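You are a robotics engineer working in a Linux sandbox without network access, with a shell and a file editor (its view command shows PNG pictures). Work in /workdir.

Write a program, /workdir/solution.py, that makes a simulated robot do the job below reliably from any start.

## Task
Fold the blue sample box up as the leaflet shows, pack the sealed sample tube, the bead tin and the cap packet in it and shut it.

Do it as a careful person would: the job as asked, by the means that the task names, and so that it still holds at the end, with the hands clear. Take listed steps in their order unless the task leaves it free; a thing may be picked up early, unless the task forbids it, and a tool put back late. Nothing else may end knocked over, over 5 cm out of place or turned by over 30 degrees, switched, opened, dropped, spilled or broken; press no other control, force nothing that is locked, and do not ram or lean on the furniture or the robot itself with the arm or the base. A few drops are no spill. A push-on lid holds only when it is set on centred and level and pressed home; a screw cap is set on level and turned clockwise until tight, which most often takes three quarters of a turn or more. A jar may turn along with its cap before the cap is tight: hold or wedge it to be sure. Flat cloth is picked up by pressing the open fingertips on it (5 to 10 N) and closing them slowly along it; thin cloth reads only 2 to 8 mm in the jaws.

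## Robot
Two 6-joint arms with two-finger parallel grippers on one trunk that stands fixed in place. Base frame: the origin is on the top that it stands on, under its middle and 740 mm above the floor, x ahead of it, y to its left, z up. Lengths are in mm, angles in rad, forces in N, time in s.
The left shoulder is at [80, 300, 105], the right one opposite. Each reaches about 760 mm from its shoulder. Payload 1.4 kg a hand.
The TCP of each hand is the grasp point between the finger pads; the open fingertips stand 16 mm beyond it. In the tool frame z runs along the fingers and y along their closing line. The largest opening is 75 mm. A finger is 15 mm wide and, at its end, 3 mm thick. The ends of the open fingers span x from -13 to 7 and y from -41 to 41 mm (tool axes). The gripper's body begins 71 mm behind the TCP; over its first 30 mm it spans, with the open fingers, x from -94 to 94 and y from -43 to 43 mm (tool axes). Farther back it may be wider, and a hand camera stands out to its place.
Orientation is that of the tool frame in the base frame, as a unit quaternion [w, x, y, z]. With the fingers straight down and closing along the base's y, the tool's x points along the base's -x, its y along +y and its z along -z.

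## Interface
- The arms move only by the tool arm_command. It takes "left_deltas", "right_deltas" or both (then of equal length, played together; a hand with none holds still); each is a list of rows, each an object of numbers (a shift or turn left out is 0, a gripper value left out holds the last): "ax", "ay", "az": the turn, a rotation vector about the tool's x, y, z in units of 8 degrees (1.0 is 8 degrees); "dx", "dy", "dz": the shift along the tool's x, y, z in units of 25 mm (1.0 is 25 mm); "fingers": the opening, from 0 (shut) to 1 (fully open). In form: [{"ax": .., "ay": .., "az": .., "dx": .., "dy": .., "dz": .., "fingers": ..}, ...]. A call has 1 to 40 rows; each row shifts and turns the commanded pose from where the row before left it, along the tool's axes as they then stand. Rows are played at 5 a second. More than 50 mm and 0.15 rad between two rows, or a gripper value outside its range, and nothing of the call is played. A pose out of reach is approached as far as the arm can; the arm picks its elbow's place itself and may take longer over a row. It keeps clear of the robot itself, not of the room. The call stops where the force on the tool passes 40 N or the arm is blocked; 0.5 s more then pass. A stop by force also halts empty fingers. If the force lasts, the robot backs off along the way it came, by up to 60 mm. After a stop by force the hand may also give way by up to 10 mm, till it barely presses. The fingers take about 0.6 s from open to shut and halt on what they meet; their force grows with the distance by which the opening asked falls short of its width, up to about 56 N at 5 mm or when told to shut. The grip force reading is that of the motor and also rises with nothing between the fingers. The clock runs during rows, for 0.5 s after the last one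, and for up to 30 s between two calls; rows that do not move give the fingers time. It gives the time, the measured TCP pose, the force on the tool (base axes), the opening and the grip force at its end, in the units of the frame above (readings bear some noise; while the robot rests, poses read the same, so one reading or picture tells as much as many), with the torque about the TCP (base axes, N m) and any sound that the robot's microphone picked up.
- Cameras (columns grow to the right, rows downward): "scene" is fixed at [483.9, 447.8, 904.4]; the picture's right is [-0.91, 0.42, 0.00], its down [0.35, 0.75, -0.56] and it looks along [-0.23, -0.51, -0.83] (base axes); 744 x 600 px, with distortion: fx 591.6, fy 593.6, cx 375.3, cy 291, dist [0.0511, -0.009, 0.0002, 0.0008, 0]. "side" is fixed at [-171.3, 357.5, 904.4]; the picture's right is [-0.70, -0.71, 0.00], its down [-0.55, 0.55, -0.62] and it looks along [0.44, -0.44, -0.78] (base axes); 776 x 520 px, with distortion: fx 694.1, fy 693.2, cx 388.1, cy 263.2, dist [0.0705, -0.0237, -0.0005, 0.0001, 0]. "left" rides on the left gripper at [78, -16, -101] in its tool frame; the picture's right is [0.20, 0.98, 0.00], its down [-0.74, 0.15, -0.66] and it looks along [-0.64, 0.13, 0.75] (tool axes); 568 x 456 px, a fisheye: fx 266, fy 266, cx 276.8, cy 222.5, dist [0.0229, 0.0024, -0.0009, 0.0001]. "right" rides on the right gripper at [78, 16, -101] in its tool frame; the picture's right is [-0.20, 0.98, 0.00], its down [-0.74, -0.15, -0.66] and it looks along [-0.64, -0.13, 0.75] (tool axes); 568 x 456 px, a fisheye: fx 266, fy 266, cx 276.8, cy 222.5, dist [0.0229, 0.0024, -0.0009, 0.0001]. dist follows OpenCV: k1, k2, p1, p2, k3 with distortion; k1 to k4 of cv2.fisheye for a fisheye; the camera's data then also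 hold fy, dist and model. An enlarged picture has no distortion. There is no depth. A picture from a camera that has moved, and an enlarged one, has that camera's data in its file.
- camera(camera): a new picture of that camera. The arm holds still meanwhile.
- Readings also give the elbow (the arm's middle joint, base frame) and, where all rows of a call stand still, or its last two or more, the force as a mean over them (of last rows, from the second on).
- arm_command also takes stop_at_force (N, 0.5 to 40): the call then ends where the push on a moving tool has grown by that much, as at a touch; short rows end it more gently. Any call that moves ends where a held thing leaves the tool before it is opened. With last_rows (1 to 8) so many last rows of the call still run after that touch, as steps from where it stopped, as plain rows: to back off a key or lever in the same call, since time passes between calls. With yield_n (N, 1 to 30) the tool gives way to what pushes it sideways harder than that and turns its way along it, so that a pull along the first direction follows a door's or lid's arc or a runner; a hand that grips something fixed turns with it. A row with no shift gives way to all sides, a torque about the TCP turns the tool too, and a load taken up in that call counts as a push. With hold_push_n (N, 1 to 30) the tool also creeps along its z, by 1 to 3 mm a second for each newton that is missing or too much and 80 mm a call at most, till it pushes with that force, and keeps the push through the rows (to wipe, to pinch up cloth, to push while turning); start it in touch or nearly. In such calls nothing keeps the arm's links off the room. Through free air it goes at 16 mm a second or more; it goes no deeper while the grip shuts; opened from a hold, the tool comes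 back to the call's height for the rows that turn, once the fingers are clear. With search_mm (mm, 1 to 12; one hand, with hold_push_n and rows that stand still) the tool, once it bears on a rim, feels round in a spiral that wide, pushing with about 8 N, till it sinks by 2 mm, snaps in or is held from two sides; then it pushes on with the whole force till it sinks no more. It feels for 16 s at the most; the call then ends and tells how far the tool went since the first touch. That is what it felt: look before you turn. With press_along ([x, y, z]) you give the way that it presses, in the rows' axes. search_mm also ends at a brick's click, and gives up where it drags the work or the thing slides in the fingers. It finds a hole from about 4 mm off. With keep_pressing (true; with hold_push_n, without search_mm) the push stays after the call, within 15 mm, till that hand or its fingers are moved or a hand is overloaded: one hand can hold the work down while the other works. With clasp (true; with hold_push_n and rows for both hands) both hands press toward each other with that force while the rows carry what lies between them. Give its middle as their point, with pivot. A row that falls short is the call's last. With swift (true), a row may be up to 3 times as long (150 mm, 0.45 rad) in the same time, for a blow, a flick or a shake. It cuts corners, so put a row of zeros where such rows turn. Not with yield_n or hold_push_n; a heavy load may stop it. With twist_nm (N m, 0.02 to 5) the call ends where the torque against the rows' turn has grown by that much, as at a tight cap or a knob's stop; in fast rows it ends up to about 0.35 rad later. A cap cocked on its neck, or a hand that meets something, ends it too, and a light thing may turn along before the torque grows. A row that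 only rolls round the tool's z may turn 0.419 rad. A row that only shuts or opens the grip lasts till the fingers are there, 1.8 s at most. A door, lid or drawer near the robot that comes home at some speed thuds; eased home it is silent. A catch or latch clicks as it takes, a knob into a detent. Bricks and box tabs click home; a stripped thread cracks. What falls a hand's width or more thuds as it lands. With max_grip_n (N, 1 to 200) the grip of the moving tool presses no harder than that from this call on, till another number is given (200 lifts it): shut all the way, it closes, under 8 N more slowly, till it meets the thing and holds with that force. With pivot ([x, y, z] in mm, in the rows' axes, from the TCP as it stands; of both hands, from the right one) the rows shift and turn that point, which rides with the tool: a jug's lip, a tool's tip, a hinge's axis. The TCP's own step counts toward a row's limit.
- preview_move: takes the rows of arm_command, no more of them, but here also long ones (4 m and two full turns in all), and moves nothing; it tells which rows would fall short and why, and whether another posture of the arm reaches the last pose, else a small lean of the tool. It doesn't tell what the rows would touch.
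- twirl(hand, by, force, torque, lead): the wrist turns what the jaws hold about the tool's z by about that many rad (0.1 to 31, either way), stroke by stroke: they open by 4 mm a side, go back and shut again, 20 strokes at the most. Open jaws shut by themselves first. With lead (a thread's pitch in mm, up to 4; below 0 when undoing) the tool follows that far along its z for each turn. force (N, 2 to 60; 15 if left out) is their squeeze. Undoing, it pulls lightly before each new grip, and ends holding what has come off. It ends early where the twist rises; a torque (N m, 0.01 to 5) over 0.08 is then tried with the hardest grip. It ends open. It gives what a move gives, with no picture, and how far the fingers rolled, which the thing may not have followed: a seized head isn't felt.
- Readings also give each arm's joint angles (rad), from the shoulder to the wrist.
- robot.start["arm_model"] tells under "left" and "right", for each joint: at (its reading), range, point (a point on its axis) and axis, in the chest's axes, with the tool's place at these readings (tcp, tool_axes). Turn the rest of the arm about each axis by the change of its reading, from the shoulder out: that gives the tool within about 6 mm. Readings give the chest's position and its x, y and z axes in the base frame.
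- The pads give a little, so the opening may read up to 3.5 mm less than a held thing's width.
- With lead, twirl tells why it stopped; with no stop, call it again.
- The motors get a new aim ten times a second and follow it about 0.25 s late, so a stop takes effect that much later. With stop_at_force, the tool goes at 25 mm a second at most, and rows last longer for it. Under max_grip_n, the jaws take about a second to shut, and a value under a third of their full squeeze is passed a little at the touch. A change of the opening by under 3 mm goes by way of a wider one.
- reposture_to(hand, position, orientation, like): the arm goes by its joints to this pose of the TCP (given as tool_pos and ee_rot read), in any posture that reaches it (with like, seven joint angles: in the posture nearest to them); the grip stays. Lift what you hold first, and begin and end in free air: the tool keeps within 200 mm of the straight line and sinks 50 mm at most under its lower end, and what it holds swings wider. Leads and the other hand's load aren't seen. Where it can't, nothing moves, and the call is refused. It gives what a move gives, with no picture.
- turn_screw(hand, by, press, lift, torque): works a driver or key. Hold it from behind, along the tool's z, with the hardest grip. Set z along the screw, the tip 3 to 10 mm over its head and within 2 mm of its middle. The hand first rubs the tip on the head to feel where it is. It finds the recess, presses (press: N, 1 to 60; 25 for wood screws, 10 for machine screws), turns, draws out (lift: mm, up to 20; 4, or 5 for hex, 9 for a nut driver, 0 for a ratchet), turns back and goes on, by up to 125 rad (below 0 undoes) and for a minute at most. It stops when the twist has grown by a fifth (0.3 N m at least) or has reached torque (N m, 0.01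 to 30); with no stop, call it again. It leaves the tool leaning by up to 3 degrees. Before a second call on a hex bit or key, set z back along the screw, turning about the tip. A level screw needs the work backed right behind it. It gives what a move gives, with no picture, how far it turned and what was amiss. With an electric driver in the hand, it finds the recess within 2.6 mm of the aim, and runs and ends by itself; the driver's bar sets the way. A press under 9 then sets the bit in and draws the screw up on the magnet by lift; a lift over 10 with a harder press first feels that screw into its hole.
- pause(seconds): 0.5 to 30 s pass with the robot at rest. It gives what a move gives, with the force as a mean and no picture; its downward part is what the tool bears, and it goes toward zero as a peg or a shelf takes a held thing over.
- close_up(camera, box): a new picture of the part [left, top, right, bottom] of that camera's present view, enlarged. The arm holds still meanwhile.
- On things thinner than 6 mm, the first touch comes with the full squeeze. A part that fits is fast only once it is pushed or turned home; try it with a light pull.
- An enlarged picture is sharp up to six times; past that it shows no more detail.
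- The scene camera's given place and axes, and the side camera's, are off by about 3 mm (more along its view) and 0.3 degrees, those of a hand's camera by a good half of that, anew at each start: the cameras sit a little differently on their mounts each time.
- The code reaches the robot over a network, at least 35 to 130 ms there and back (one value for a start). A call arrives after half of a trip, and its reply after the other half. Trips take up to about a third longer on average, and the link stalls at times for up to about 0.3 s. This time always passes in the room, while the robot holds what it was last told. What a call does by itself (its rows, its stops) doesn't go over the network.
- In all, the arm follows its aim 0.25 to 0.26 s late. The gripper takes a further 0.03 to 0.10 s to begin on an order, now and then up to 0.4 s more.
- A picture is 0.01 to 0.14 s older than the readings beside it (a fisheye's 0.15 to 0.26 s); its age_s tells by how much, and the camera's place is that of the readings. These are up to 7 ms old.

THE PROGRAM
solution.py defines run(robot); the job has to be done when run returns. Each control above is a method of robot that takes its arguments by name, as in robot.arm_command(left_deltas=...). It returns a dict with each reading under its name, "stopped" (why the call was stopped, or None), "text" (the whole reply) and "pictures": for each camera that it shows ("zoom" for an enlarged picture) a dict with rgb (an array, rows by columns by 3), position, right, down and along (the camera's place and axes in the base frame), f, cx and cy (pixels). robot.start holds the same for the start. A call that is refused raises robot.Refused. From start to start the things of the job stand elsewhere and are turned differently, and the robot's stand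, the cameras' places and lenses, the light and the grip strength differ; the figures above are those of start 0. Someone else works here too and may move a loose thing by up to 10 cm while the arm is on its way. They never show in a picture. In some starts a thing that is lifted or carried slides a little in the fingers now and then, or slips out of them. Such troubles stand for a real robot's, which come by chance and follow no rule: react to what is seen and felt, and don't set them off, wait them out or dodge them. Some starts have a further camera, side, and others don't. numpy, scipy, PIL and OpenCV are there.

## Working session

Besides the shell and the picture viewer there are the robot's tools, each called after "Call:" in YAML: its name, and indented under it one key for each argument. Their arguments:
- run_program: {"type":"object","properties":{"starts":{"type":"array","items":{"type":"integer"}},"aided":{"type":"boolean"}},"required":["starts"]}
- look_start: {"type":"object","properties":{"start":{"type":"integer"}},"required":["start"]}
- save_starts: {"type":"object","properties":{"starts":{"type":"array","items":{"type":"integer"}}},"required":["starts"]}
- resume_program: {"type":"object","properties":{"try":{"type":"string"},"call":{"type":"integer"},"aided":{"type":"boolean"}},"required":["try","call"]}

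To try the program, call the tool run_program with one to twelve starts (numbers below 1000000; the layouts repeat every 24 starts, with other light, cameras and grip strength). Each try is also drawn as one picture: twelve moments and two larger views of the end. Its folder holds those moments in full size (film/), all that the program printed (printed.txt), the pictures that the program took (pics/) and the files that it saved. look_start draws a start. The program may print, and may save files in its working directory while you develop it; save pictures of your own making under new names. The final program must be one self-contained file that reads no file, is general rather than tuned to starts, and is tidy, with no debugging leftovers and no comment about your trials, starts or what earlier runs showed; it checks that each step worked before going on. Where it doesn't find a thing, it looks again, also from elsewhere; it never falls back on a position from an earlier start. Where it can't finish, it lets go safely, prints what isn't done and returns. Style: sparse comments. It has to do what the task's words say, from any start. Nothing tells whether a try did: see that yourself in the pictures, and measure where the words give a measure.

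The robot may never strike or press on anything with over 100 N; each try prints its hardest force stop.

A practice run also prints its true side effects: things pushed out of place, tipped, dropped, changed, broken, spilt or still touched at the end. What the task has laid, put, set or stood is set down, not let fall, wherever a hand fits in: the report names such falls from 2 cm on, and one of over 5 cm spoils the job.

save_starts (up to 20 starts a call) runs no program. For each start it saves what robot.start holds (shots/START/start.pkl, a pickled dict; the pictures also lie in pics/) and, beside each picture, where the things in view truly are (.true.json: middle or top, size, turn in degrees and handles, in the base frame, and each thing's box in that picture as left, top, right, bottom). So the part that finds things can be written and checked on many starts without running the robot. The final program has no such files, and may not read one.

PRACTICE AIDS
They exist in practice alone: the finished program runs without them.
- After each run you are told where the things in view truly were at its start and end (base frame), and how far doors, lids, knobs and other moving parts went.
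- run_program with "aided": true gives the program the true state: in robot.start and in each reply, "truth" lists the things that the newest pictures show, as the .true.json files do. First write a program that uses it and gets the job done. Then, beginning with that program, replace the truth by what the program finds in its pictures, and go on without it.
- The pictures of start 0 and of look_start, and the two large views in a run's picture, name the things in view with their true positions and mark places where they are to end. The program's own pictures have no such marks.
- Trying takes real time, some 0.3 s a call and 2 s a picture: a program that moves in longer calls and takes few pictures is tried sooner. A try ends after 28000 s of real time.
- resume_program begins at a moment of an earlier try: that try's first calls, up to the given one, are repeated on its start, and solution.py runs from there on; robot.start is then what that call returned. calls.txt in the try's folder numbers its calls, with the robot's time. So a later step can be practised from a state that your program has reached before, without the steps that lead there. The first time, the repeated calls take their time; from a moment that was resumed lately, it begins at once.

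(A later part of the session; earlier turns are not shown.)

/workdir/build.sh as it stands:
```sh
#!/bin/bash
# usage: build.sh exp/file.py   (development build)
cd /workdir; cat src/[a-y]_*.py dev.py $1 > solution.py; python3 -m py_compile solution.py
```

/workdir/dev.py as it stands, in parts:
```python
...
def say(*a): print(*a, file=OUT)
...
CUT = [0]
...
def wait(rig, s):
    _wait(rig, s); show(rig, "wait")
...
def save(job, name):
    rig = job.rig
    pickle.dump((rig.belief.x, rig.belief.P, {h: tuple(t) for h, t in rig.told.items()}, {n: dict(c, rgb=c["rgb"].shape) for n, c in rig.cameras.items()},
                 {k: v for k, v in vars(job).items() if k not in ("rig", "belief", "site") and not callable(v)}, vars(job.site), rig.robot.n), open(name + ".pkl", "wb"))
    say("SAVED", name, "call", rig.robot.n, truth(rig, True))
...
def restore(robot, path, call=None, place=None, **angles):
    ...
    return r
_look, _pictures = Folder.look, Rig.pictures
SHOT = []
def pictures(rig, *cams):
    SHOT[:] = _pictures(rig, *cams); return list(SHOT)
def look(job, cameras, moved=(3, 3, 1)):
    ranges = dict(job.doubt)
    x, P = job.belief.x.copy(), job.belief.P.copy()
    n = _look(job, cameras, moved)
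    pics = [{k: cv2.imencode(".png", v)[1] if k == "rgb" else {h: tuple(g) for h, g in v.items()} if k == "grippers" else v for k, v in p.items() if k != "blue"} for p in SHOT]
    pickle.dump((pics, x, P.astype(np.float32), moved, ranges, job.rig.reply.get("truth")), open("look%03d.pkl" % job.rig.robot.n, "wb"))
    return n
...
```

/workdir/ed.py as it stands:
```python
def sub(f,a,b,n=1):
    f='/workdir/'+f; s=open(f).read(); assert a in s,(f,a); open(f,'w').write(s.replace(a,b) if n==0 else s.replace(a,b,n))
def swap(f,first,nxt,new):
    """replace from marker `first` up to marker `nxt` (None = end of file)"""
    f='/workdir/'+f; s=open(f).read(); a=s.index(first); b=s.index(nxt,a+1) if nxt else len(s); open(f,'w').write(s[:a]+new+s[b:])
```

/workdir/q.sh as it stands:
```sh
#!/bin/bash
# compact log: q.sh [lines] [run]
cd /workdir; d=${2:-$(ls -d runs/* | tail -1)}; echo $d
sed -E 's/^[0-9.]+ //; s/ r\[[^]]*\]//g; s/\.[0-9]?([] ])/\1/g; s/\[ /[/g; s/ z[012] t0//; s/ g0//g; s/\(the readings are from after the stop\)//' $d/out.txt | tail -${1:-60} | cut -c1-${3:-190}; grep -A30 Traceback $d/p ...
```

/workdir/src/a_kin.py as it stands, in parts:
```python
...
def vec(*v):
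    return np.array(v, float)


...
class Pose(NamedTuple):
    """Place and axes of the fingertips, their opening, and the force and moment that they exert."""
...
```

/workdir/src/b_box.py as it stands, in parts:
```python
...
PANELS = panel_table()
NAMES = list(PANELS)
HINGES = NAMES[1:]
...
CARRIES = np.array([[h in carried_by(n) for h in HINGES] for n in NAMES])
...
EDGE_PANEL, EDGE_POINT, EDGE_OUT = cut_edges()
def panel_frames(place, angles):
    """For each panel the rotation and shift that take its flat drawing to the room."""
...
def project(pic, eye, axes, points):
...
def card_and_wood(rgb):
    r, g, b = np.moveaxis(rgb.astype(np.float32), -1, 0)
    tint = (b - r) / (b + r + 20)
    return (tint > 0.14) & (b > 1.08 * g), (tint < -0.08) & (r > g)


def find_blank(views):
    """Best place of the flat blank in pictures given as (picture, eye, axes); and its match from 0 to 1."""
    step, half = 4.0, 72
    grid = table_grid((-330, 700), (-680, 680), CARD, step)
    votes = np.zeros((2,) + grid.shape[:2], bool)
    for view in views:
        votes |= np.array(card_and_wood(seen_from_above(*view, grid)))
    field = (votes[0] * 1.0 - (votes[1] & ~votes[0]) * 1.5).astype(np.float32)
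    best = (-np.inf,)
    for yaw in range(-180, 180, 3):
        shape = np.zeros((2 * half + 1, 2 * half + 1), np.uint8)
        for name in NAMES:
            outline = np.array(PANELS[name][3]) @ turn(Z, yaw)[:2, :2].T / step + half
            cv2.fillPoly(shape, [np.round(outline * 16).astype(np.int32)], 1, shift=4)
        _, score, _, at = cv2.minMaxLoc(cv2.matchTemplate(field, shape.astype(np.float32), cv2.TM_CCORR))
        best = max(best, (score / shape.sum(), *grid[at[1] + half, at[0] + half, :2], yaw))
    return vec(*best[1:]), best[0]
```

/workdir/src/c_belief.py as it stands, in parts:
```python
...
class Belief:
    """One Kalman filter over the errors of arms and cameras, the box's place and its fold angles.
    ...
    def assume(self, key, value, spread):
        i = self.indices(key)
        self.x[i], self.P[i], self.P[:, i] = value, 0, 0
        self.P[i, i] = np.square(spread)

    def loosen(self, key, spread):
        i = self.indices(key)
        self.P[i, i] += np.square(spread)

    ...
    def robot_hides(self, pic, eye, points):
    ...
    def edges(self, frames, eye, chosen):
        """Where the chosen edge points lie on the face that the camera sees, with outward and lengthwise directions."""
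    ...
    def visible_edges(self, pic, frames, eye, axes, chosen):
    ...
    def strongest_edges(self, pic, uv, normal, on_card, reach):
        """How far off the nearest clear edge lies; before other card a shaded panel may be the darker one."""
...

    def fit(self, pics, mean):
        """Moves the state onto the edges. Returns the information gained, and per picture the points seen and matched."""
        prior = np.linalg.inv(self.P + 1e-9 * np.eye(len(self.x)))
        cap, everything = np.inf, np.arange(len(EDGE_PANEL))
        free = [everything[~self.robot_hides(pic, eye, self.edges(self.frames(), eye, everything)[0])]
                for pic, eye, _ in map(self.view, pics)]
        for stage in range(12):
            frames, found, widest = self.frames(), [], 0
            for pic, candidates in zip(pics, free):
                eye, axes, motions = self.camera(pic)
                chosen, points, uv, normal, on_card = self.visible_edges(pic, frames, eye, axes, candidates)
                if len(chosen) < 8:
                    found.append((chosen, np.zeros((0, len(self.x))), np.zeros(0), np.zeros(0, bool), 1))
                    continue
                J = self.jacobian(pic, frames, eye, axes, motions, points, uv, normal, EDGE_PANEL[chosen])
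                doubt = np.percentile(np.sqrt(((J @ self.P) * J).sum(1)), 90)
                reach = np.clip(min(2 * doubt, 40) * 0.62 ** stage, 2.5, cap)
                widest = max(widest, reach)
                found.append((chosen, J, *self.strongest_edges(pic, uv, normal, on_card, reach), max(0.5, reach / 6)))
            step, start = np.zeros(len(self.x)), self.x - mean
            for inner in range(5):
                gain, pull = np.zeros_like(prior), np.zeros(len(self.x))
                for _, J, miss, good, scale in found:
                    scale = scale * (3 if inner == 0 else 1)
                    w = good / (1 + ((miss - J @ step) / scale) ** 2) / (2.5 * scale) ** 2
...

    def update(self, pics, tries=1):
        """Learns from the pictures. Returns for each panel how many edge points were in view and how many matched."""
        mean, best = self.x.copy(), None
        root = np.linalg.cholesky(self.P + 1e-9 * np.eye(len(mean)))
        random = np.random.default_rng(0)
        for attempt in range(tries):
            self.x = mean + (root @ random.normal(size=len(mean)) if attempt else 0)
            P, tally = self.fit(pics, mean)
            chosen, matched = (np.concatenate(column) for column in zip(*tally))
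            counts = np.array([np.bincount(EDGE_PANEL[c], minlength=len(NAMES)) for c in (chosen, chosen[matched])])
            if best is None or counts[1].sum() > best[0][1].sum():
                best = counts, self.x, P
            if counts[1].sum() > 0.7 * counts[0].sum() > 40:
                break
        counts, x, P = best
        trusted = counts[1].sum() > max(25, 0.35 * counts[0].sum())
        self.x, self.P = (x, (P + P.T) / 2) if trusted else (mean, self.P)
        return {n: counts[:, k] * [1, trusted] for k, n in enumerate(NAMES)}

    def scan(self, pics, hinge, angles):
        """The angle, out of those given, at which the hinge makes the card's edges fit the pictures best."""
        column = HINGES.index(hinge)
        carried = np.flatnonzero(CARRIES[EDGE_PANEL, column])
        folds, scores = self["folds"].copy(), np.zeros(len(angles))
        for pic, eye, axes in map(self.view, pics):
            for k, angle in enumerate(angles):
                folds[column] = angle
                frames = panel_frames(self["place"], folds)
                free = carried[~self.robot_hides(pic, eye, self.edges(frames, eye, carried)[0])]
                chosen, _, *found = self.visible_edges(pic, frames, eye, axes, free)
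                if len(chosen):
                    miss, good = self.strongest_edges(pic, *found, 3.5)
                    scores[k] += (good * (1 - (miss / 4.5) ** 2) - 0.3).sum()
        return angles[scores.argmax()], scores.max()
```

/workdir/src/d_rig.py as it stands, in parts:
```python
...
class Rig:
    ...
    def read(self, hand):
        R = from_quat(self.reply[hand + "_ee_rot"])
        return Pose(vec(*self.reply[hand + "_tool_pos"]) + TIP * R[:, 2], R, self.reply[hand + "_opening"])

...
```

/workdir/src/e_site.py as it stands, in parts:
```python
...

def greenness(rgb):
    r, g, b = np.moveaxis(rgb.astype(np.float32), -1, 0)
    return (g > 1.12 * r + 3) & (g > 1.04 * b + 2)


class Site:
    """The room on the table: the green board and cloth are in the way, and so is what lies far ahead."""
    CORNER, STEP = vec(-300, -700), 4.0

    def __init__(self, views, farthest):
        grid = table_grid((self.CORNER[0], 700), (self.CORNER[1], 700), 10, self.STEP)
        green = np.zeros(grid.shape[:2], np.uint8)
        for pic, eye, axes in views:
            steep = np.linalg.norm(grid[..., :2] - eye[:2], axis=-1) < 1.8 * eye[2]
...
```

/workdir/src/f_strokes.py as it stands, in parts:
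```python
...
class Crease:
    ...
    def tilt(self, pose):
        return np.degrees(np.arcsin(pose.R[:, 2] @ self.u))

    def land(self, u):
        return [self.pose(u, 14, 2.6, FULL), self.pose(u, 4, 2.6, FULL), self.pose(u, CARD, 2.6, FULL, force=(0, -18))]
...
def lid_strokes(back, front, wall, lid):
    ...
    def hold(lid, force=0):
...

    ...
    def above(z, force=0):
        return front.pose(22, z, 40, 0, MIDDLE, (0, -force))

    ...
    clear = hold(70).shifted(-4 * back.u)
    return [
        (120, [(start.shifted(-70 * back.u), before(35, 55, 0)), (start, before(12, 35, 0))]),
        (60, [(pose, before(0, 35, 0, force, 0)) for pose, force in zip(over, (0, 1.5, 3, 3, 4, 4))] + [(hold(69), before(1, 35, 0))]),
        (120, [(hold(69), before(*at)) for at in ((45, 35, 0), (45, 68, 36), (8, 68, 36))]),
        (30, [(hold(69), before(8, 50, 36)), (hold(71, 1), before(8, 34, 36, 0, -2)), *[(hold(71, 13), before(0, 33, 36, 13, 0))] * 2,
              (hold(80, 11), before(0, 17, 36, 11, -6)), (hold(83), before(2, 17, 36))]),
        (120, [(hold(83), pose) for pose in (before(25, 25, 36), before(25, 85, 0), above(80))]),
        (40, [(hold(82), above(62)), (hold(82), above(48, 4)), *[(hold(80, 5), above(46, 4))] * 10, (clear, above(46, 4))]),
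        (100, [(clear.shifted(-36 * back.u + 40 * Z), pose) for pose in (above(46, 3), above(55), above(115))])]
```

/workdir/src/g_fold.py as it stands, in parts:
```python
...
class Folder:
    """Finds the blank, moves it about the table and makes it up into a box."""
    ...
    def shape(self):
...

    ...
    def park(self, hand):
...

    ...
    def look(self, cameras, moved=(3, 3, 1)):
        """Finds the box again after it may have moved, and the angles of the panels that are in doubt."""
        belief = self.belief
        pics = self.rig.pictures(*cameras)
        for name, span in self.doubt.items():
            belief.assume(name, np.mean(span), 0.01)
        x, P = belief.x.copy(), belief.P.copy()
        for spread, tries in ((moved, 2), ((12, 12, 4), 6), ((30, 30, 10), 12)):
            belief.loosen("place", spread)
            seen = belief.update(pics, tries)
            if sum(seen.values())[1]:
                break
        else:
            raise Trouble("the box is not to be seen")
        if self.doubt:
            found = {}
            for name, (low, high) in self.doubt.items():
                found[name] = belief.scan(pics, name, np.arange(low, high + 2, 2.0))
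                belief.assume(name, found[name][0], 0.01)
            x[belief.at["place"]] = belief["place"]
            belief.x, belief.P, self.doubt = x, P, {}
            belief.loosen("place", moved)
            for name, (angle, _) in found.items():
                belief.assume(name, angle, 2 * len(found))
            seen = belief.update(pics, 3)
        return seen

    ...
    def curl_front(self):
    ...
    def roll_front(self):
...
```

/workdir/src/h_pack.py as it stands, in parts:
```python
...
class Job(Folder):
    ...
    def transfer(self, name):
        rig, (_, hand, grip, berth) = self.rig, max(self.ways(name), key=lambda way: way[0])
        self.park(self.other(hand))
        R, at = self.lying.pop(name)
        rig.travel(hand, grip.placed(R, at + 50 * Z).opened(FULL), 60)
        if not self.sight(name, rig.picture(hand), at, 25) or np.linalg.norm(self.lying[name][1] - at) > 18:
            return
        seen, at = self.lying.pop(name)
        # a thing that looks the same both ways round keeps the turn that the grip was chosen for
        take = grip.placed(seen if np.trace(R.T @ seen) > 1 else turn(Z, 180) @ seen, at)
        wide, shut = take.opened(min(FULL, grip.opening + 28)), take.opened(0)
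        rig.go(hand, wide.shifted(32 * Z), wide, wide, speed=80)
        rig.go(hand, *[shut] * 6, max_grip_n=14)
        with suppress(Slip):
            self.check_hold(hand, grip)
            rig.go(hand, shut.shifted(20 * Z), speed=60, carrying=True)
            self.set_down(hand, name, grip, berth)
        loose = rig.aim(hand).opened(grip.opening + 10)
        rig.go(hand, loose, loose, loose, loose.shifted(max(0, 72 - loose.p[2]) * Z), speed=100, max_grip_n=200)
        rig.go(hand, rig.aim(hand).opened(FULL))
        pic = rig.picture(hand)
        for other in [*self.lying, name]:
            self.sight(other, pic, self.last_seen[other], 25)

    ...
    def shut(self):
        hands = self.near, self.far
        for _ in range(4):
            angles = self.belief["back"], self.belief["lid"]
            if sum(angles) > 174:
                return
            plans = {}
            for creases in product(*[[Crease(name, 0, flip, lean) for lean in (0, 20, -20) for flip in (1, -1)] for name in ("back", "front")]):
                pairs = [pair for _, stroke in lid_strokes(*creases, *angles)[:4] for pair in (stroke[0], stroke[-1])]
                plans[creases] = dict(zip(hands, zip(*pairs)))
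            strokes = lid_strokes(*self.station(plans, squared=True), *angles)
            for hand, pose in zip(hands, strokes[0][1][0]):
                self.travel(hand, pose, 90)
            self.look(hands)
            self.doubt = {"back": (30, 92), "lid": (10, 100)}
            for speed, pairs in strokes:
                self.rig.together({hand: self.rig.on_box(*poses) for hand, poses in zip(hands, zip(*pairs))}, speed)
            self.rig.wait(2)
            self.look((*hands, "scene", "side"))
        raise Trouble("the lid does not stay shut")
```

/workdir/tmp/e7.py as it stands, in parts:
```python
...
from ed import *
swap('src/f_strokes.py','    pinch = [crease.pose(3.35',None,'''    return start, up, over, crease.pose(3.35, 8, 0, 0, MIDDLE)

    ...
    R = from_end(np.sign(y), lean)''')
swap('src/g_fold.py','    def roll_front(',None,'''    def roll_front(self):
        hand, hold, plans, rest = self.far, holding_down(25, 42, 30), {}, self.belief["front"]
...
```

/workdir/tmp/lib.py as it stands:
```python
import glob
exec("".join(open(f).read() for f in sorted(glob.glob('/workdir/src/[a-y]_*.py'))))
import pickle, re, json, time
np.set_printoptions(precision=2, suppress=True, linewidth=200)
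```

View /workdir/tmp/v.png

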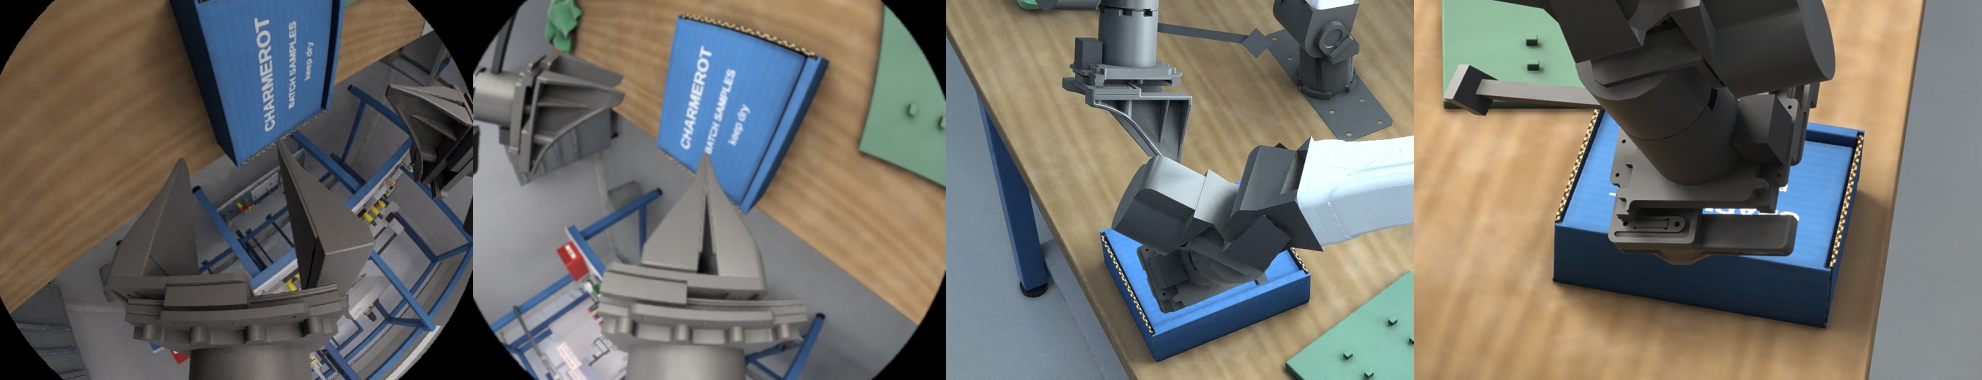

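```bash
cd /workdir && python3 - <<'E'
from ed import *
sub('src/c_belief.py','''    def scan(self, pics, hinge''','''    def silhouette(self, pics, spans):
        """The angles, within their spans, at which the card as drawn best covers what is blue in the pictures."""
        views = []
        for pic, eye, axes in map(self.view, pics):
            card, wood = card_and_wood(pic["rgb"][::2, ::2])
            views.append((pic, eye, axes, np.float32(1.25 * card - 0.25 - 0.75 * (wood | greenness(pic["rgb"][::2, ::2])))))

        def cover(angles):
            folds, total = self["folds"].copy(), 0
            folds[[HINGES.index(name) for name in spans]] = angles
            frames = panel_frames(self["place"], folds)
            for pic, eye, axes, votes in views:
                mask = np.zeros(votes.shape, np.uint8)
                for name, (R, t) in frames.items():
                    uv = project(pic, eye, axes, OUTLINES[name] @ R.T + t).clip(-2000, 2000)
                    cv2.fillPoly(mask, [np.round(uv * 8).astype(np.int32)], 1, shift=4)
                total += votes[mask > 0].sum()
            return total

        best = max(product(*[np.arange(low, high + 4, 8.0) for low, high in spans.values()]), key=cover)
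        return max(product(*[np.arange(a - 6, a + 7, 2.0).clip(*span) for a, span in zip(best, spans.values())]), key=cover)

    def scan(self, pics, hinge''')
sub('src/b_box.py','SLOTS =','''OUTLINES = {n: np.vstack([np.linspace((*a, 0), (*b, 0), 4, endpoint=False) for a, b in zip(p[3], p[3][1:] + p[3][:1])])
            for n, p in PANELS.items()}
SLOTS =''')
s=open('src/e_site.py').read(); a=s.index('def greenness'); b=s.index('class Site'); g=s[a:b]
open('src/e_site.py','w').write(s[:a]+s[b:])
sub('src/b_box.py','def find_blank',g+'def find_blank')
sub('src/g_fold.py','''        for name, span in self.doubt.items():
            belief.assume(name, np.mean(span), 0.01)
''','''        if "lid" in self.doubt:
            for name, angle in zip(self.doubt, belief.silhouette(pics, self.doubt)):
                belief.assume(name, angle, 3)
            self.doubt = {}
        for name, span in self.doubt.items():
            belief.assume(name, np.mean(span), 0.01)
''')
sub('dev.py','''    n = _look(job, cameras, moved)
    pics =''','''    try: return _look(job, cameras, moved)
    finally: keep(job, x, P, moved, ranges)
def keep(job, x, P, moved, ranges):
    pics =''')
sub('dev.py','''"wb"))
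    return n
Folder.look''','''"wb"))
Folder.look''')
sub('src/f_strokes.py','(hold(82), above(48, 4)), *[(hold(80, 5), above(46, 4))] * 10, (clear, above(46, 4))]),','(hold(82), above(48, 2)), *[(hold(80, 5), above(45, 1.5))] * 10, (clear, above(45, 1.5))]),')
sub('src/f_strokes.py','(above(46, 3), above(55), above(115))','(above(45, 1.5), above(55), above(115))')
sub('src/h_pack.py','''            self.rig.wait(2)
            self.look((*hands''','''            self.belief.assume("flap", 70, 8)
            self.rig.wait(2)
            self.look((*hands''')
sub('src/h_pack.py','''        for other in [*self.lying, name]:
''','''        for other in [*filter(self.inside, self.lying), name]:
''')
E
cat > exp/p2.py <<'E'
def run(robot):
    job = restore(robot, "065_start13/pack")
    job.shut(); save(job, "shut")
    say(job.belief["back"], job.belief["lid"])
    job.park("left"); job.park("right")
    job.rig.wait(20)
    job.rig.pictures("scene", "left", "right")
E
./build.sh exp/p2.py
```

```text
(no output)
```

Call:
resume_program:
  try: "065_start13"
  call: 411
  aided: true

```text
start 13: the program ran to its end; ended at 802 s after 23 calls; force stops 0; side effects: none; picture: runs/066_start13/film.png
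truly, at the start (base frame, mm): blue sample box middle [197.0, -170.0, 2.0], turned 104.0 degrees; sealed sample tube middle [194.0, 58.0, 21.0], turned -166.0 degrees; blue sample box inside top [195.0, -171.0, 3.0], turned 104.0 degrees; bead tin middle [213.0, 160.0, 18.0], turned -166.0 degrees; cap packet middle [131.0, 140.0, 18.0], turned -162.0 degrees; blue sample box left front ear middle [312.0, -248.0, 2.0], turned to -0.0 degrees (shut 90.0, open 0.0); blue sample box inner wall middle [333.0, -137.0, 2.0], turned to 0.0 degrees (shut 90.0, open 0.0); blue sample box left side middle [222.0, -270.0, 2.0], turned to 0.0 degrees (shut 90.0, open 0.0); blue sample box wall top middle [309.0, -142.0, 2.0], turned to -0.0 degrees (shut 90.0, open 0.0); blue sample box front wall middle [285.0, -148.0, 2.0], turned to -0.0 degrees (shut 90.0, open 0.0); blue sample box left back ear middle [134.0, -292.0, 2.0], turned to 0.0 degrees (shut 90.0, open 0.0); blue sample box right front ear middle [262.0, -48.0, 2.0], turned to -0.0 degrees (shut 90.0, open 0.0); sample board middle [182.0, 106.0, 7.0], turned -166.0 degrees; blue sample box back wall middle [109.0, -192.0, 2.0], turned to -0.0 degrees (shut 90.0, open 0.0); blue sample box right side middle [172.0, -70.0, 2.0], turned to 0.0 degrees (shut 90.0, open 0.0); green wiping cloth middle [242.0, -618.0, 19.0], its own corners [[267.0, -687.0, 1.0], [330.0, -607.0, 19.0], [292.0, -580.0, 19.0], [179.0, -700.0, 1.0]], 28% lying open
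truly, at the end (base frame, mm): blue sample box middle [312.0, -97.0, 2.0], turned 179.0 degrees; sealed sample tube middle [310.0, -128.0, 16.0], turned 179.0 degrees; bead tin middle [341.0, -71.0, 13.0], turned -137.0 degrees; cap packet middle [277.0, -69.0, 13.0], turned -93.0 degrees; green wiping cloth middle [242.0, -618.0, 19.0], its own corners [[267.0, -687.0, 1.0], [330.0, -607.0, 19.0], [292.0, -580.0, 19.0], [179.0, -700.0, 1.0]], 28% lying open; short black tube middle [111.0, 580.0, 63.0], turned 90.0 degrees; blue sample box back wall middle [311.0, -167.0, 23.0], turned to 87.3 degrees (shut 90.0, open 0.0); blue sample box right back ear middle [253.0, -161.0, 23.0], turned to 89.3 degrees (shut 90.0, open 0.0); blue sample box left back ear middle [368.0, -163.0, 23.0], turned to 89.7 degrees (shut 90.0, open 0.0); blue sample box lid middle [312.0, -103.0, 43.0], turned to 94.0 degrees (shut 90.0, open 0.0); blue sample box right lid wing middle [234.0, -100.0, 27.0], turned to 87.4 degrees (shut 90.0, open 0.0); short black tube middle [-5.0, 580.0, 63.0], turned 90.0 degrees; blue sample box left lid wing middle [390.0, -103.0, 27.0], turned to 87.4 degrees (shut 90.0, open 0.0); blue sample box right side middle [230.0, -95.0, 23.0], turned to 89.3 degrees (shut 90.0, open 0.0); blue sample box left side middle [394.0, -98.0, 23.0], turned to 89.3 degrees (shut 90.0, open 0.0); yellow wiping cloth middle [8.0, -614.0, 16.0], its own corners [[98.0, -596.0, 12.0], [63.0, -522.0, 1.0], [-35.0, -532.0, 2.0], [-19.0, -714.0, 1.0]], 36% lying open
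truly, parts that move: blue sample box left front ear turns from 90 (shut) to 0 (open) degrees: -0 at the start, -0 to 89.5 on the way, 89.5 at the end; blue sample box inner wall turns from 90 (shut) to 0 (open) degrees: 0 at the start, 0 to 94.6 on the way, 93 at the end; blue sample box left side turns from 90 (shut) to 0 (open) degrees: 0 at the start, 0 to 89.3 on the way, 89.3 at the end; blue sample box wall top turns from 90 (shut) to 0 (open) degrees: -0 at the start, -0 to 86.6 on the way, 86.6 at the end; blue sample box front wall turns from 90 (shut) to 0 (open) degrees: -0 at the start, -0 to 89.3 on the way, 89.3 at the end; blue sample box left back ear turns from 90 (shut) to 0 (open) degrees: 0 at the start, 0 to 94.2 on the way, 89.7 at the end; blue sample box right front ear turns from 90 (shut) to 0 (open) degrees: -0 at the start, -0 to 89.5 on the way, 89.5 at the end; blue sample box back wall turns from 90 (shut) to 0 (open) degrees: -0 at the start, -0 to 90.7 on the way, 87.3 at the end
```

```bash
cd /workdir && ./q.sh 22 "" 260
```

```text
runs/066_start13
station [('back', np.float64(1.0), -20), ('front', np.float64(1.0), 0)] 0.4s [314 -103  180] margin 0.18 crowd 0
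#413 shut:1705 |r [1 237 37] d[1 0 0] F[0 0 0] o58  
#414 shut:1705 |l [1 -105 54] d[1 0 -0] F[-1 -1 0] o0 g42 wing-=87  
   seen ['right', 'left'] [262 168] [315 -103  180]  !rim 82(84) 0.2s
#417 shut:1709 |r [2 165 35] d[2 -1 -0] F[0 1 0] o58 |l [2 -83 35] d[2 -0 0] F[0 -1 0] o0 g41  
#418 shut:1709 |r [0 45 49] d[0 -1 -1 ] F[0 0 2] o58 |l [1 -71 35] d[1 -0 0] F[1 -1 1] o0 g41 box 312 -102 -180 back=91 lid=66  
#419 shut:1709 |r [0 45 49] d[0 -1 -1 ] F[1 0 2] o58 |l [3 -73 83] d[3 -1 -0] F[1 0 0] o36  
#420 shut:1709 |r [5 43 43] d[5 0 -2] F[3 0 3] o58 |l [1 -67 32] d[1 -1 -1] F[-1 1 0] o36 box 312 -101 179 tube [5 29 16] -2 t6 tin [-25 -26  13] 42 t0 packet [38 -30  13] 86 t0 flap=92 back=87 lid=85  
#421 shut:1709 |r [5 43 43] d[5 0 -2] F[1 1 3] o58 |l [1 -47 80] d[1 -0 0] F[2 -1 0] o0 g45  
#422 shut:1709 |r [2 52 45] d[2 1 -4] F[-1 -1 1] o58 |l [2 -49 44] d[2 -2 -0] F[0 -1 2] o0 g45 box 312 -97 179 tube [5 25 16] -1 t2 tin [-26 -32  13] 43 t0 packet [38 -35  13] 87 t0 rim=87 flap=85 inner=93 lid=94 hind+=89 hind-=90  
#423 shut:1709 |r [3 87 84] d[3 1 -5] F[1 0 -1] o58 |l [2 -49 113] d[2 -2 -1] F[-1 0 -1] o0 g45  
#424 wait  
   seen ['right', 'left', 'scene', 'side'] [207 145] [314 -97 179]  !rim 82(87) !inner 97(93) !back 92(87) !lid 98(94) !flap 75(85) !hind+ 93(89) !hind- 95(90) 0.3s
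SAVED shut call 428 box 312 -97 179 rim=87 back=87 hind+=89 flap=85 lid=94 inner=93 front=89 hind-=90 wing+=87 side+=89 wing-=87 
98.49179242265302
#429 park:1185 |l [18 -525 158] d[1 -2 -1] F[1 0 0] o74  
#430 park:1185 |r [4 327 158] d[-0 -0 -1] F[0 0 1] o73  
#431 wait  
20:59:17
```

```bash
cd /workdir && cat > exp/c1.py <<'E'
def run(robot):
    job = restore(robot, "044_start13/crease_front", hindP=80, foreM=81, hindM=78, foreP=83)
    job.look((job.far, job.near, "scene"))
    CUT[0] = 6
    job.curl_front(); save(job, "curl_front")
    job.roll_front(); save(job, "roll_front")
    job.look((job.far, job.near, "scene"))
E
./build.sh exp/c1.py
```

```text
(no output)
```

Call:
resume_program:
  try: "044_start13"
  call: 128
  aided: true

```text
start 13: the program ran to its end; ended at 344 s after 69 calls; force stops 0; side effects: none; picture: runs/067_start13/film.png
truly, at the start (base frame, mm): blue sample box middle [197.0, -170.0, 2.0], turned 104.0 degrees; sealed sample tube middle [194.0, 58.0, 21.0], turned -166.0 degrees; blue sample box inside top [195.0, -171.0, 3.0], turned 104.0 degrees; bead tin middle [213.0, 160.0, 18.0], turned -166.0 degrees; cap packet middle [131.0, 140.0, 18.0], turned -162.0 degrees; blue sample box left front ear middle [312.0, -248.0, 2.0], turned to -0.0 degrees (shut 90.0, open 0.0); blue sample box inner wall middle [333.0, -137.0, 2.0], turned to 0.0 degrees (shut 90.0, open 0.0); blue sample box left side middle [222.0, -270.0, 2.0], turned to 0.0 degrees (shut 90.0, open 0.0); blue sample box wall top middle [309.0, -142.0, 2.0], turned to -0.0 degrees (shut 90.0, open 0.0); blue sample box front wall middle [285.0, -148.0, 2.0], turned to -0.0 degrees (shut 90.0, open 0.0); blue sample box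 left back ear middle [134.0, -292.0, 2.0], turned to 0.0 degrees (shut 90.0, open 0.0); blue sample box right front ear middle [262.0, -48.0, 2.0], turned to -0.0 degrees (shut 90.0, open 0.0); sample board middle [182.0, 106.0, 7.0], turned -166.0 degrees; blue sample box back wall middle [109.0, -192.0, 2.0], turned to -0.0 degrees (shut 90.0, open 0.0); blue sample box right side middle [172.0, -70.0, 2.0], turned to 0.0 degrees (shut 90.0, open 0.0); green wiping cloth middle [242.0, -618.0, 19.0], its own corners [[267.0, -687.0, 1.0], [330.0, -607.0, 19.0], [292.0, -580.0, 19.0], [179.0, -700.0, 1.0]], 28% lying open
truly, at the end (base frame, mm): blue sample box middle [318.0, -163.0, 2.0], turned -180.0 degrees; sealed sample tube middle [194.0, 58.0, 21.0], turned -166.0 degrees; blue sample box inside top [318.0, -165.0, 3.0], turned -180.0 degrees; bead tin middle [213.0, 160.0, 18.0], turned -166.0 degrees; cap packet middle [131.0, 140.0, 18.0], turned -162.0 degrees; blue sample box back wall middle [318.0, -254.0, 2.0], turned to 0.1 degrees (shut 90.0, open 0.0); blue sample box left back ear middle [379.0, -233.0, 26.0], turned to 78.3 degrees (shut 90.0, open 0.0); blue sample box right front ear middle [261.0, -94.0, 26.0], turned to 82.7 degrees (shut 90.0, open 0.0); blue sample box right back ear middle [258.0, -233.0, 25.0], turned to 80.3 degrees (shut 90.0, open 0.0); blue sample box inner wall middle [318.0, -43.0, 39.0], turned to -1.4 degrees (shut 90.0, open 0.0); blue sample box front wall middle [318.0, -73.0, 7.0], turned to 15.5 degrees (shut 90.0, open 0.0); blue sample box wall top middle [318.0, -51.0, 16.0], turned to 55.3 degrees (shut 90.0, open 0.0); blue sample box left front ear middle [376.0, -93.0, 26.0], turned to 80.9 degrees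 (shut 90.0, open 0.0); blue sample box right side middle [234.0, -163.0, 23.0], turned to 84.0 degrees (shut 90.0, open 0.0); blue sample box left side middle [402.0, -163.0, 23.0], turned to 82.5 degrees (shut 90.0, open 0.0); blue sample box lid middle [318.0, -339.0, 2.0], turned to -0.1 degrees (shut 90.0, open 0.0)
truly, parts that move: blue sample box left front ear turns from 90 (shut) to 0 (open) degrees: -0 at the start, -26.9 to 142.1 on the way, 80.9 at the end; blue sample box inner wall turns from 90 (shut) to 0 (open) degrees: 0 at the start, -2 to 14.8 on the way, -1.4 at the end; blue sample box left side turns from 90 (shut) to 0 (open) degrees: 0 at the start, 0 to 145.8 on the way, 82.5 at the end; blue sample box wall top turns from 90 (shut) to 0 (open) degrees: -0 at the start, -0 to 123.4 on the way, 55.3 at the end; blue sample box front wall turns from 90 (shut) to 0 (open) degrees: -0 at the start, -0.2 to 92.5 on the way, 15.5 at the end; blue sample box left back ear turns from 90 (shut) to 0 (open) degrees: 0 at the start, -26.8 to 137.8 on the way, 78.3 at the end; blue sample box right front ear turns from 90 (shut) to 0 (open) degrees: -0 at the start, -29.1 to 145.5 on the way, 82.7 at the end; blue sample box back wall turns from 90 (shut) to 0 (open) degrees: -0 at the start, -0.4 to 0.2 on the way, 0.1 at the end
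```

```bash
cd /workdir && ./q.sh 80 "" 170
```

```text
runs/067_start13
   seen ['left', 'right', 'scene'] [594 363] [321 -165  179]  0.4s
station [('front', np.float64(1.0), 0)] 0.0s [321 -165  179] margin 0.41 crowd 8
#133 hold_down:1431 |r [-0 62 47] d[-0 1 -0] F[0 0 0] o29  
   seen ['right'] [264 175] [322 -165  179]  0.1s
#135 hold_down:1433 |r [-1 24 16 ] d[-1 -0 -1] F[0 1 1] o29  
#136 hold_down:1434 |r [3 29 0 ] d[3 4 -7] F[1 2 24] o29 box 318 -164 -180  
#137 curl_front:1483 |l [11 -156 63 ] d[2 -0 0] F[0 0 0] o44  
   seen ['left'] [239 173] [322 -165  180]  0.1s
#139 curl_front:1486 |l [10 -155 18] d[1 -0 0] F[0 0 0] o44  
#140 curl_front:1487 |l [10 -103 47 ] d[1 1 3] F[1 -1 -2] o45 g1 inner=6 rim=20 front=24  
#141 curl_front:1487 |l [11 -57 76] d[2 2 3] F[1 -4 0] o45 g1 rim=19 front=76 fore+=86 side-=81 fore-=87  
#142 curl_front:1487 |l [10 -28 63 ] d[1 0 2] F[-1 -3 15] o44 inner=12 rim=60 front=92 fore+=106 fore-=106  
#143 curl_front:1488 |l [10 -65 50] d[1 5 2] F[0 -2 8] o44 inner=6 rim=108 front=38 fore+=83 fore-=83 side-=88 side+=88  
#144 curl_front:1488 |l [11 -77 31] d[2 -1 -4 ] F[0 -4 4] o44 front=4 rim=123 fore-=81 side-=84 side+=85  
#145 wait  
#146 curl_front:1490 |l [9 -130 101] d[0 -0 -0] F[1 -1 0] o44 inner=1 rim=70 front=17  
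   seen ['left', 'right', 'scene'] [549 286] [321 -165  180 ]  !front 30(17) !rim 50(70) !side+ 82(85) 0.4s
   scan front 0..60 -> 30 score 41 true 17.4
   scan rim 0..100 -> 50 score 31 true 69.6
   seen ['left', 'right', 'scene'] [563 295] [321 -165  180 ]  !front 30(17) !rim 50(70) !side+ 82(85) 0.5s
#150 let_go:1440 |r [1 61 46] d[1 -0 -1] F[1 0 0] o29 box 318 -164 -180  
station [('front', np.float64(1.0), 0)] 0.0s [321 -165  180 ] margin 0.40 crowd 5
#151 hold_down:1431 |r [-0 62 47] d[-0 0 -0] F[0 0 1] o29  
   seen ['right'] [271 152] [323 -164  179]  !front 30(18) !rim 51(70) !side+ 82(85) 0.2s
#153 hold_down:1433 |r [0 25 16] d[0 0 -1 ] F[-2 0 0] o29  
#154 hold_down:1434 |r [4 29 0] d[4 4 -6] F[2 2 25] o29 box 318 -164 -180  
#155 curl_front:1483 |l [9 -155 76] d[0 -2 0] F[-1 1 0] o44  
   seen ['left'] [185 123] [322  -166  180]  !front 30(18) !rim 50(70) !side+ 82(85) 0.1s
#157 curl_front:1486 |l [9 -153 33] d[0 -0 2] F[0 0 1] o44  
#158 curl_front:1487 |l [10 -87 66] d[1 7 10] F[0 -1 0] o44 front=29  
#159 curl_front:1487 |l [9 -28 81] d[0 13 8] F[1 -1 0] o44 side-=82 rim=71  
#160 curl_front:1487 |l [9 -39 44] d[0 -9 -15] F[-1 -1 0] o44 front=25  
#161 curl_front:1488 |l [9 -73 37] d[0 -2 -10] F[-1 2 -1] o44 front=10 rim=58  
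#162 curl_front:1488 |l [9 -76 28] d[0 -0 -7] F[1 0 -1] o44 front=4 inner=-0 rim=56  
#163 wait  
#164 curl_front:1490 |l [10 -129 101] d[1 0 -1] F[1 0 -1] o44 front=17  
   seen ['left', 'right', 'scene'] [550 241] [321 -165  180 ]  !front 30(17) !rim 50(55) 0.4s
   scan front 0..60 -> 14 score 25 true 17.2
   scan rim 0..100 -> 66 score 16 true 55.1
   seen ['left', 'right', 'scene'] [520 275] [321 -165  180 ]  !front 14(17) !rim 64(55) 0.5s
#168 let_go:1440 |r [0 63 48 ] d[0 1 0 ] F[0 0 -1] o29 box 318 -163 -180  
SAVED curl_front call 168 box 318 -163 -180 hind+=80 hind-=78 rim=55 side+=84 front=17 side-=82 fore+=83 fore-=81 
station [('front', np.float64(1.0), -15)] 0.1s [321 -165  180 ] margin 0.22 crowd 5
#169 hold_down:1431 |r [-0 63 49] d[-0 1 1] F[0 1 0] o29  
   seen ['right'] [269 156] [322 -164  179]  !rim 63(55) 0.3s
#171 hold_down:1433 |r [-0 25 16] d[-0 0 -0] F[0 0 1] o29  
#172 hold_down:1434 |r [3 29 1] d[3 4 -5] F[0 1 23] o29 box 318 -163 -180  
#173 roll_front:1502 |l [11 -90 78] d[2 0 2] F[0 0 2] o74  
   seen ['left'] [135  92] [322 -165  180]  !rim 63(55) 0.1s
#175 roll_front:1504 |l [9 -86 31] d[0 3 6] F[-1 0 4] o74 front=-0 rim=41 inner=-2  
#176 roll_front:1505 |l [7 -56 49 ] d[-1 15 16] F[0 0 -1] o74 front=11 rim=51  
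#177 roll_front:1505 |l [6 -39 67] d[-2 15 17] F[1 -1 0] o74 front=16 rim=55  
#178 roll_front:1505 |l [8 -26 68] d[-0 13 13] F[1 -1 0] o74  
#179 roll_front:1507 |l [10 -42 61] d[1 10 14] F[0 -1 -1] o54  
#180 roll_front:1507 |l [12 -53 27 ] d[3 -1 -7] F[0 -1 1] o40  
#181 roll_front:1507 |l [9 -44 19] d[0 9 -2] F[1 -1 0] o34  
#182 roll_front:1507 |l [8 -45 9 ] d[-0 13 2] F[-1 1 0] o22  
#183 roll_front:1507 |l [8 -50 8] d[-0 13 2] F[0 1 0] o13  
#184 roll_front:1511 |l [10 -64 9] d[1 0 0] F[-1 1 0] o10  
#185 roll_front:1511 |l [10 -64 9] d[1 0 0] F[-1 2 0] o10  
#186 roll_front:1511 |l [10 -64 10] d[1 0 0] F[0 -1 0] o7  
#187 roll_front:1511 |l [9 -65 9] d[0 0 0] F[1 -2 -1] o7  
#188 roll_front:1511 |l [10 -65 10] d[1 0 0] F[0 0 0] o10  
#189 roll_front:1511 |l [10 -65 10] d[1 0 0] F[0 0 -1] o10  
#190 roll_front:1511 |l [10 -65 10] d[1 0 0] F[0 0 0] o10  
#191 roll_front:1511 |l [10 -65 10] d[1 0 0] F[0 1 0] o10  
#192 roll_front:1512 |l [10 -65 36] d[1 -0 0] F[0 -1 -1] o60  
#193 roll_front:1512 |l [10 -65 66] d[1 0 1] F[1 -2 -1] o60  
#194 let_go:1440 |r [-0 62 45] d[-0 0 -2] F[1 0 -1] o29 box 318 -163 -180  
SAVED roll_front call 194 box 318 -163 -180 hind-=78 fore+=83 hind+=80 front=16 rim=55 fore-=81 side+=84 side-=82 
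   seen ['left', 'right', 'scene'] [515 239] [321 -164  180 ]  !front 90(16) !rim 90(55) !inner 90(-1) !side+ 89(84) !fore+ 90(83) !side- 89(82) !fore- 90(81) 0.4s
21:12:35
```

```bash
cd /workdir && cat > tmp/looks.py <<'E'
exec(open('/workdir/tmp/lib.py').read())
SHORT = {"left side":"side-","right side":"side+","left front ear":"fore-","right front ear":"fore+","left back ear":"hind-","right back ear":"hind+","left lid wing":"wing-","right lid wing":"wing+","front wall":"front","wall top":"rim","inner wall":"inner","back wall":"back","lid":"lid","lid flap":"flap"}
def load(f):
    pics,x,P,moved,ranges,truth=pickle.load(open(f,'rb'))
    for p in pics:
        p['rgb']=cv2.imdecode(p['rgb'],1); p['grippers']={h:Pose(*g) for h,g in p['grippers'].items()}
    b=Belief(); b.x=x; P=P.astype(float); b.P=(P+P.T)/2+1e-5*np.eye(len(x))
    T={SHORT[t['name'][16:]]:t['now'] for t in truth or [] if t['name'][16:] in SHORT}
    return pics,b,moved,ranges,T
if __name__=='__main__':
    import collections
    c=collections.Counter(); keep=[]
    for f in sorted(glob.glob('/workdir/runs/*/look*.pkl')):
        try: d=pickle.load(open(f,'rb'))
        except Exception as e: continue
        if d[4] and d[5]: c[tuple(k.rstrip('+-') for k in d[4])]+=1; keep.append(f)
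    print(c); json.dump(keep,open('/workdir/tmp/looks.json','w')); print(collections.Counter(f.split('/')[3][:3] for f in keep))
E
python3 tmp/looks.py
```

```text
Counter({('side',): 49, ('hind',): 28, ('inner',): 20, ('fore',): 19, ('wing',): 8, ('rim',): 7, ('front',): 5, ('back', 'lid'): 4, ('flap',): 3, ('front', 'rim'): 2})
Counter({'043': 66, '039': 21, '037': 15, '053': 11, '033': 8, '034': 8, '040': 5, '035': 2, '044': 2, '067': 2, '045': 1, '056': 1, '059': 1, '061': 1, '066': 1})
```

```bash
cd /workdir && python3 - <<'E'
from ed import *
swap('src/c_belief.py','    def silhouette(',None,'''    def scan(self, pics, spans):
        """The angles, within their spans, at which the card's edges and its outline fit the pictures best."""
        columns = [HINGES.index(name) for name in spans]
        moving = CARRIES[:, columns].any(1)
        carried, views = np.flatnonzero(moving[EDGE_PANEL]), []

        def drawn(pic, eye, axes, frames, which):
            mask = np.zeros(pic["rgb"][::2, ::2].shape[:2], np.uint8)
            for name in np.array(NAMES)[which]:
                uv = project(pic, eye, axes, OUTLINES[name] @ frames[name][0].T + frames[name][1]).clip(-2000, 2000)
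                cv2.fillPoly(mask, [np.round(uv * 8).astype(np.int32)], 1, shift=4)
            return mask > 0

        frames = self.frames()
        for pic, eye, axes in map(self.view, pics):
            card, wood = card_and_wood(pic["rgb"][::2, ::2])
            votes = (1.1 * card - 0.1 - 0.9 * (wood | greenness(pic["rgb"][::2, ::2]))) * ~drawn(pic, eye, axes, frames, ~moving)
            views.append((pic, eye, axes, votes * (2 * np.linalg.norm(eye - frames["floor"][1]) / pic["f"]) ** 2 * WS[0]))

        def merit(angles):
            folds, total = self["folds"].copy(), 0
            folds[columns] = angles
            frames = panel_frames(self["place"], folds)
            for pic, eye, axes, votes in views:
                total += votes[drawn(pic, eye, axes, frames, moving)].sum()
                free = carried[~self.robot_hides(pic, eye, self.edges(frames, eye, carried)[0])]
                chosen, _, *found = self.visible_edges(pic, frames, eye, axes, free)
                if len(chosen):
                    miss, good = self.strongest_edges(pic, *found, 3.5)
                    total += (good * (1 - (miss / 4.5) ** 2) - WS[1]).sum()
            return total

        step = 2.0 if len(spans) == 1 else 6.0
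        best = max(product(*[np.arange(low, high + step, step) for low, high in spans.values()]), key=merit)
        return max(product(*[a + vec(-1, 0, 1) * step / 2 for a in best]), key=merit)
WS = [0.01, 0.3]
''')
sub('src/c_belief.py','def fit(self, pics, mean):','def fit(self, pics, mean, unsure):')
sub('src/c_belief.py','cap, everything = np.inf, np.arange(len(EDGE_PANEL))','everything = np.flatnonzero(~CARRIES[:, [HINGES.index(name) for name in unsure]].any(1)[EDGE_PANEL])')
sub('src/c_belief.py','reach = np.clip(min(2 * doubt, 40) * 0.62 ** stage, 2.5, cap)','reach = max(min(2 * doubt, 40) * 0.62 ** stage, 2.5)')
sub('src/c_belief.py','def update(self, pics, tries=1):','def update(self, pics, tries=1, unsure=()):')
sub('src/c_belief.py','self.fit(pics, mean)','self.fit(pics, mean, unsure)')
E
cat > tmp/t_scan.py <<'E'
exec(open('/workdir/tmp/looks.py').read().split("if __name__")[0])
import collections,sys
fs=json.load(open('/workdir/tmp/looks.json'))
variants=[(0,0.3),(0.003,0.3),(0.01,0.3),(0.01,0.15),(0.03,0.3)]
res=[]
for f in fs[int(sys.argv[1])::2]:
    pics,b,moved,ranges,T=load(f)
    if not all(k in T for k in ranges): continue
    for n,s in ranges.items(): b.assume(n,np.mean(s),0.01)
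    x,P=b.x.copy(),b.P.copy()
    for spread,tries in ((moved,2),((12,12,4),6),((30,30,10),12)):
        b.loosen('place',spread)
        seen=b.update(pics,tries,ranges)
        if sum(seen.values())[1]: break
    row=[]
    for WS[:] in variants:
        t0=time.time(); a=b.scan(pics,ranges); dt=time.time()-t0
        row.append([a[i]-T[k] for i,k in enumerate(ranges)])
    res.append((f[14:],list(ranges),[ranges[k] for k in ranges],[T[k] for k in ranges],row,dt))
pickle.dump(res,open('/workdir/tmp/scan%s.pkl'%sys.argv[1],'wb'))
E
(OMP_NUM_THREADS=1 python3 tmp/t_scan.py 0 & OMP_NUM_THREADS=1 python3 tmp/t_scan.py 1; wait) 2>&1 | tail -5
cat > tmp/t_scan2.py <<'E'
import pickle,numpy as np,collections
np.set_printoptions(precision=1,suppress=True,linewidth=200)
R=sorted(pickle.load(open('/workdir/tmp/scan0.pkl','rb'))+pickle.load(open('/workdir/tmp/scan1.pkl','rb')))
by=collections.defaultdict(list)
for f,names,rg,T,row,dt in R:
    row=np.array(row)
    by[names[0].rstrip('+-')].append(np.abs(row).max(1))
    if np.abs(row[2]).max()>7 or len(names)>1: print(f,names,np.round(rg).tolist(),T,row.round().astype(int).T.tolist(),'%.1fs'%dt)
for k,v in by.items(): v=np.array(v); print(k,len(v),'med',np.median(v,0),'>7',(v>7).sum(0))
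E
python3 tmp/t_scan2.py
```

```text
033_start1/look175.pkl ['inner'] [[-13.0, 45.0]] [-0.0] [[-8, -7, -7, -7, -6]] 0.3s
034_start1/look186.pkl ['inner'] [[-14.0, 45.0]] [-0.4] [[-7, -7, -7, -7, -6]] 0.4s
034_start1/look195.pkl ['inner'] [[-14.0, 45.0]] [-0.4] [[-8, -7, -7, -7, -7]] 0.3s
034_start1/look204.pkl ['inner'] [[-14.0, 44.0]] [-0.4] [[-8, -8, -8, -8, -7]] 0.3s
034_start1/look213.pkl ['inner'] [[-13.0, 45.0]] [-0.4] [[-8, -8, -8, -8, -6]] 0.3s
034_start1/look231.pkl ['inner'] [[-13.0, 45.0]] [-0.3] [[-8, -8, -8, -8, -6]] 0.2s
035_start1/look168.pkl ['inner'] [[-6.0, 20.0]] [-0.0] [[7, 7, 8, 8, 8]] 0.2s
035_start1/look178.pkl ['inner'] [[-3.0, 21.0]] [4.5] [[18, 18, 18, 18, 18]] 0.1s
037_start9/look084.pkl ['inner'] [[-6.0, 20.0]] [2.0] [[15, 15, 16, 16, 16]] 0.1s
037_start9/look101.pkl ['hind+'] [[-5.0, 110.0]] [5.9] [[-3, 11, 11, 11, 11]] 0.2s
037_start9/look137.pkl ['fore-'] [[-5.0, 110.0]] [85.3] [[12, 12, 12, 12, 12]] 0.2s
039_start1/look087.pkl ['side-'] [[38.0, 104.0]] [78.2] [[7, 7, 7, 8, 7]] 0.3s
039_start1/look095.pkl ['inner'] [[-6.0, 20.0]] [1.0] [[13, 13, 14, 14, 15]] 0.1s
039_start1/look106.pkl ['hind+'] [[-5.0, 110.0]] [80.6] [[9, 9, 9, 9, 9]] 0.2s
043_start1/look119.pkl ['hind+'] [[-5.0, 110.0]] [79.9] [[7, 7, 7, 7, 7]] 0.2s
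043_start1/look125.pkl ['hind-'] [[-5.0, 110.0]] [19.3] [[9, 9, 9, 11, 9]] 0.3s
043_start1/look145.pkl ['hind-'] [[16.0, 110.0]] [80.3] [[10, 10, 10, 10, 10]] 0.3s
043_start13/look085.pkl ['hind+'] [[-5.0, 110.0]] [80.5] [[10, 10, 10, 10, 10]] 0.2s
043_start13/look091.pkl ['hind-'] [[-5.0, 110.0]] [78.5] [[8, 8, 8, 7, 8]] 0.2s
043_start13/look120.pkl ['rim'] [[-6.0, 44.0]] [10.9] [[9, 9, 9, 9, 9]] 0.2s
043_start13/look127.pkl ['rim'] [[14.0, 71.0]] [13.9] [[59, 59, 59, 59, 59]] 0.3s
043_start9/look082.pkl ['side+'] [[72.0, 105.0]] [85.9] [[15, 15, 15, 15, 2]] 0.2s
043_start9/look220.pkl ['hind+'] [[-13.0, 110.0]] [82.6] [[-66, -53, -53, -11, -52]] 0.4s
066_start13/look428.pkl ['back', 'lid'] [[30, 92], [10, 100]] [87.3, 94.0] [[9, 9, 9, 9, 9], [9, 9, 9, 9, 9]] 5.8s
067_start13/look149.pkl ['front', 'rim'] [[0, 60], [0, 100]] [17.4, 69.6] [[-11, 7, 7, 7, 7], [20, -10, -10, -10, -10]] 2.4s
067_start13/look167.pkl ['front', 'rim'] [[0, 60], [0, 100]] [17.2, 55.1] [[-11, 4, 4, 4, 7], [20, -4, -4, -4, -7]] 2.2s
inner 20 med [7.7 7.7 7.1 7.1 6.7] >7 [17 17 10 10  5]
side 49 med [0.7 0.6 0.8 0.7 1. ] >7 [2 2 2 2 1]
hind 28 med [6.9 6.9 6.8 4.5 2.8] >7 [13 13  8  8  8]
fore 19 med [2.1 2.1 2.1 2.1 2.1] >7 [1 1 1 1 1]
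rim 7 med [3.4 3.4 3.4 3.4 4. ] >7 [2 2 2 2 2]
front 7 med [3.3 3.3 3.3 3.3 3.3] >7 [2 1 1 1 3]
wing 8 med [1.  1.6 1.6 1.6 3.1] >7 [0 0 0 1 0]
flap 3 med [2.5 2.5 2.8 2.8 3.8] >7 [0 0 0 0 0]
back 1 med [9. 9. 9. 9. 9.] >7 [1 1 1 1 1]
```

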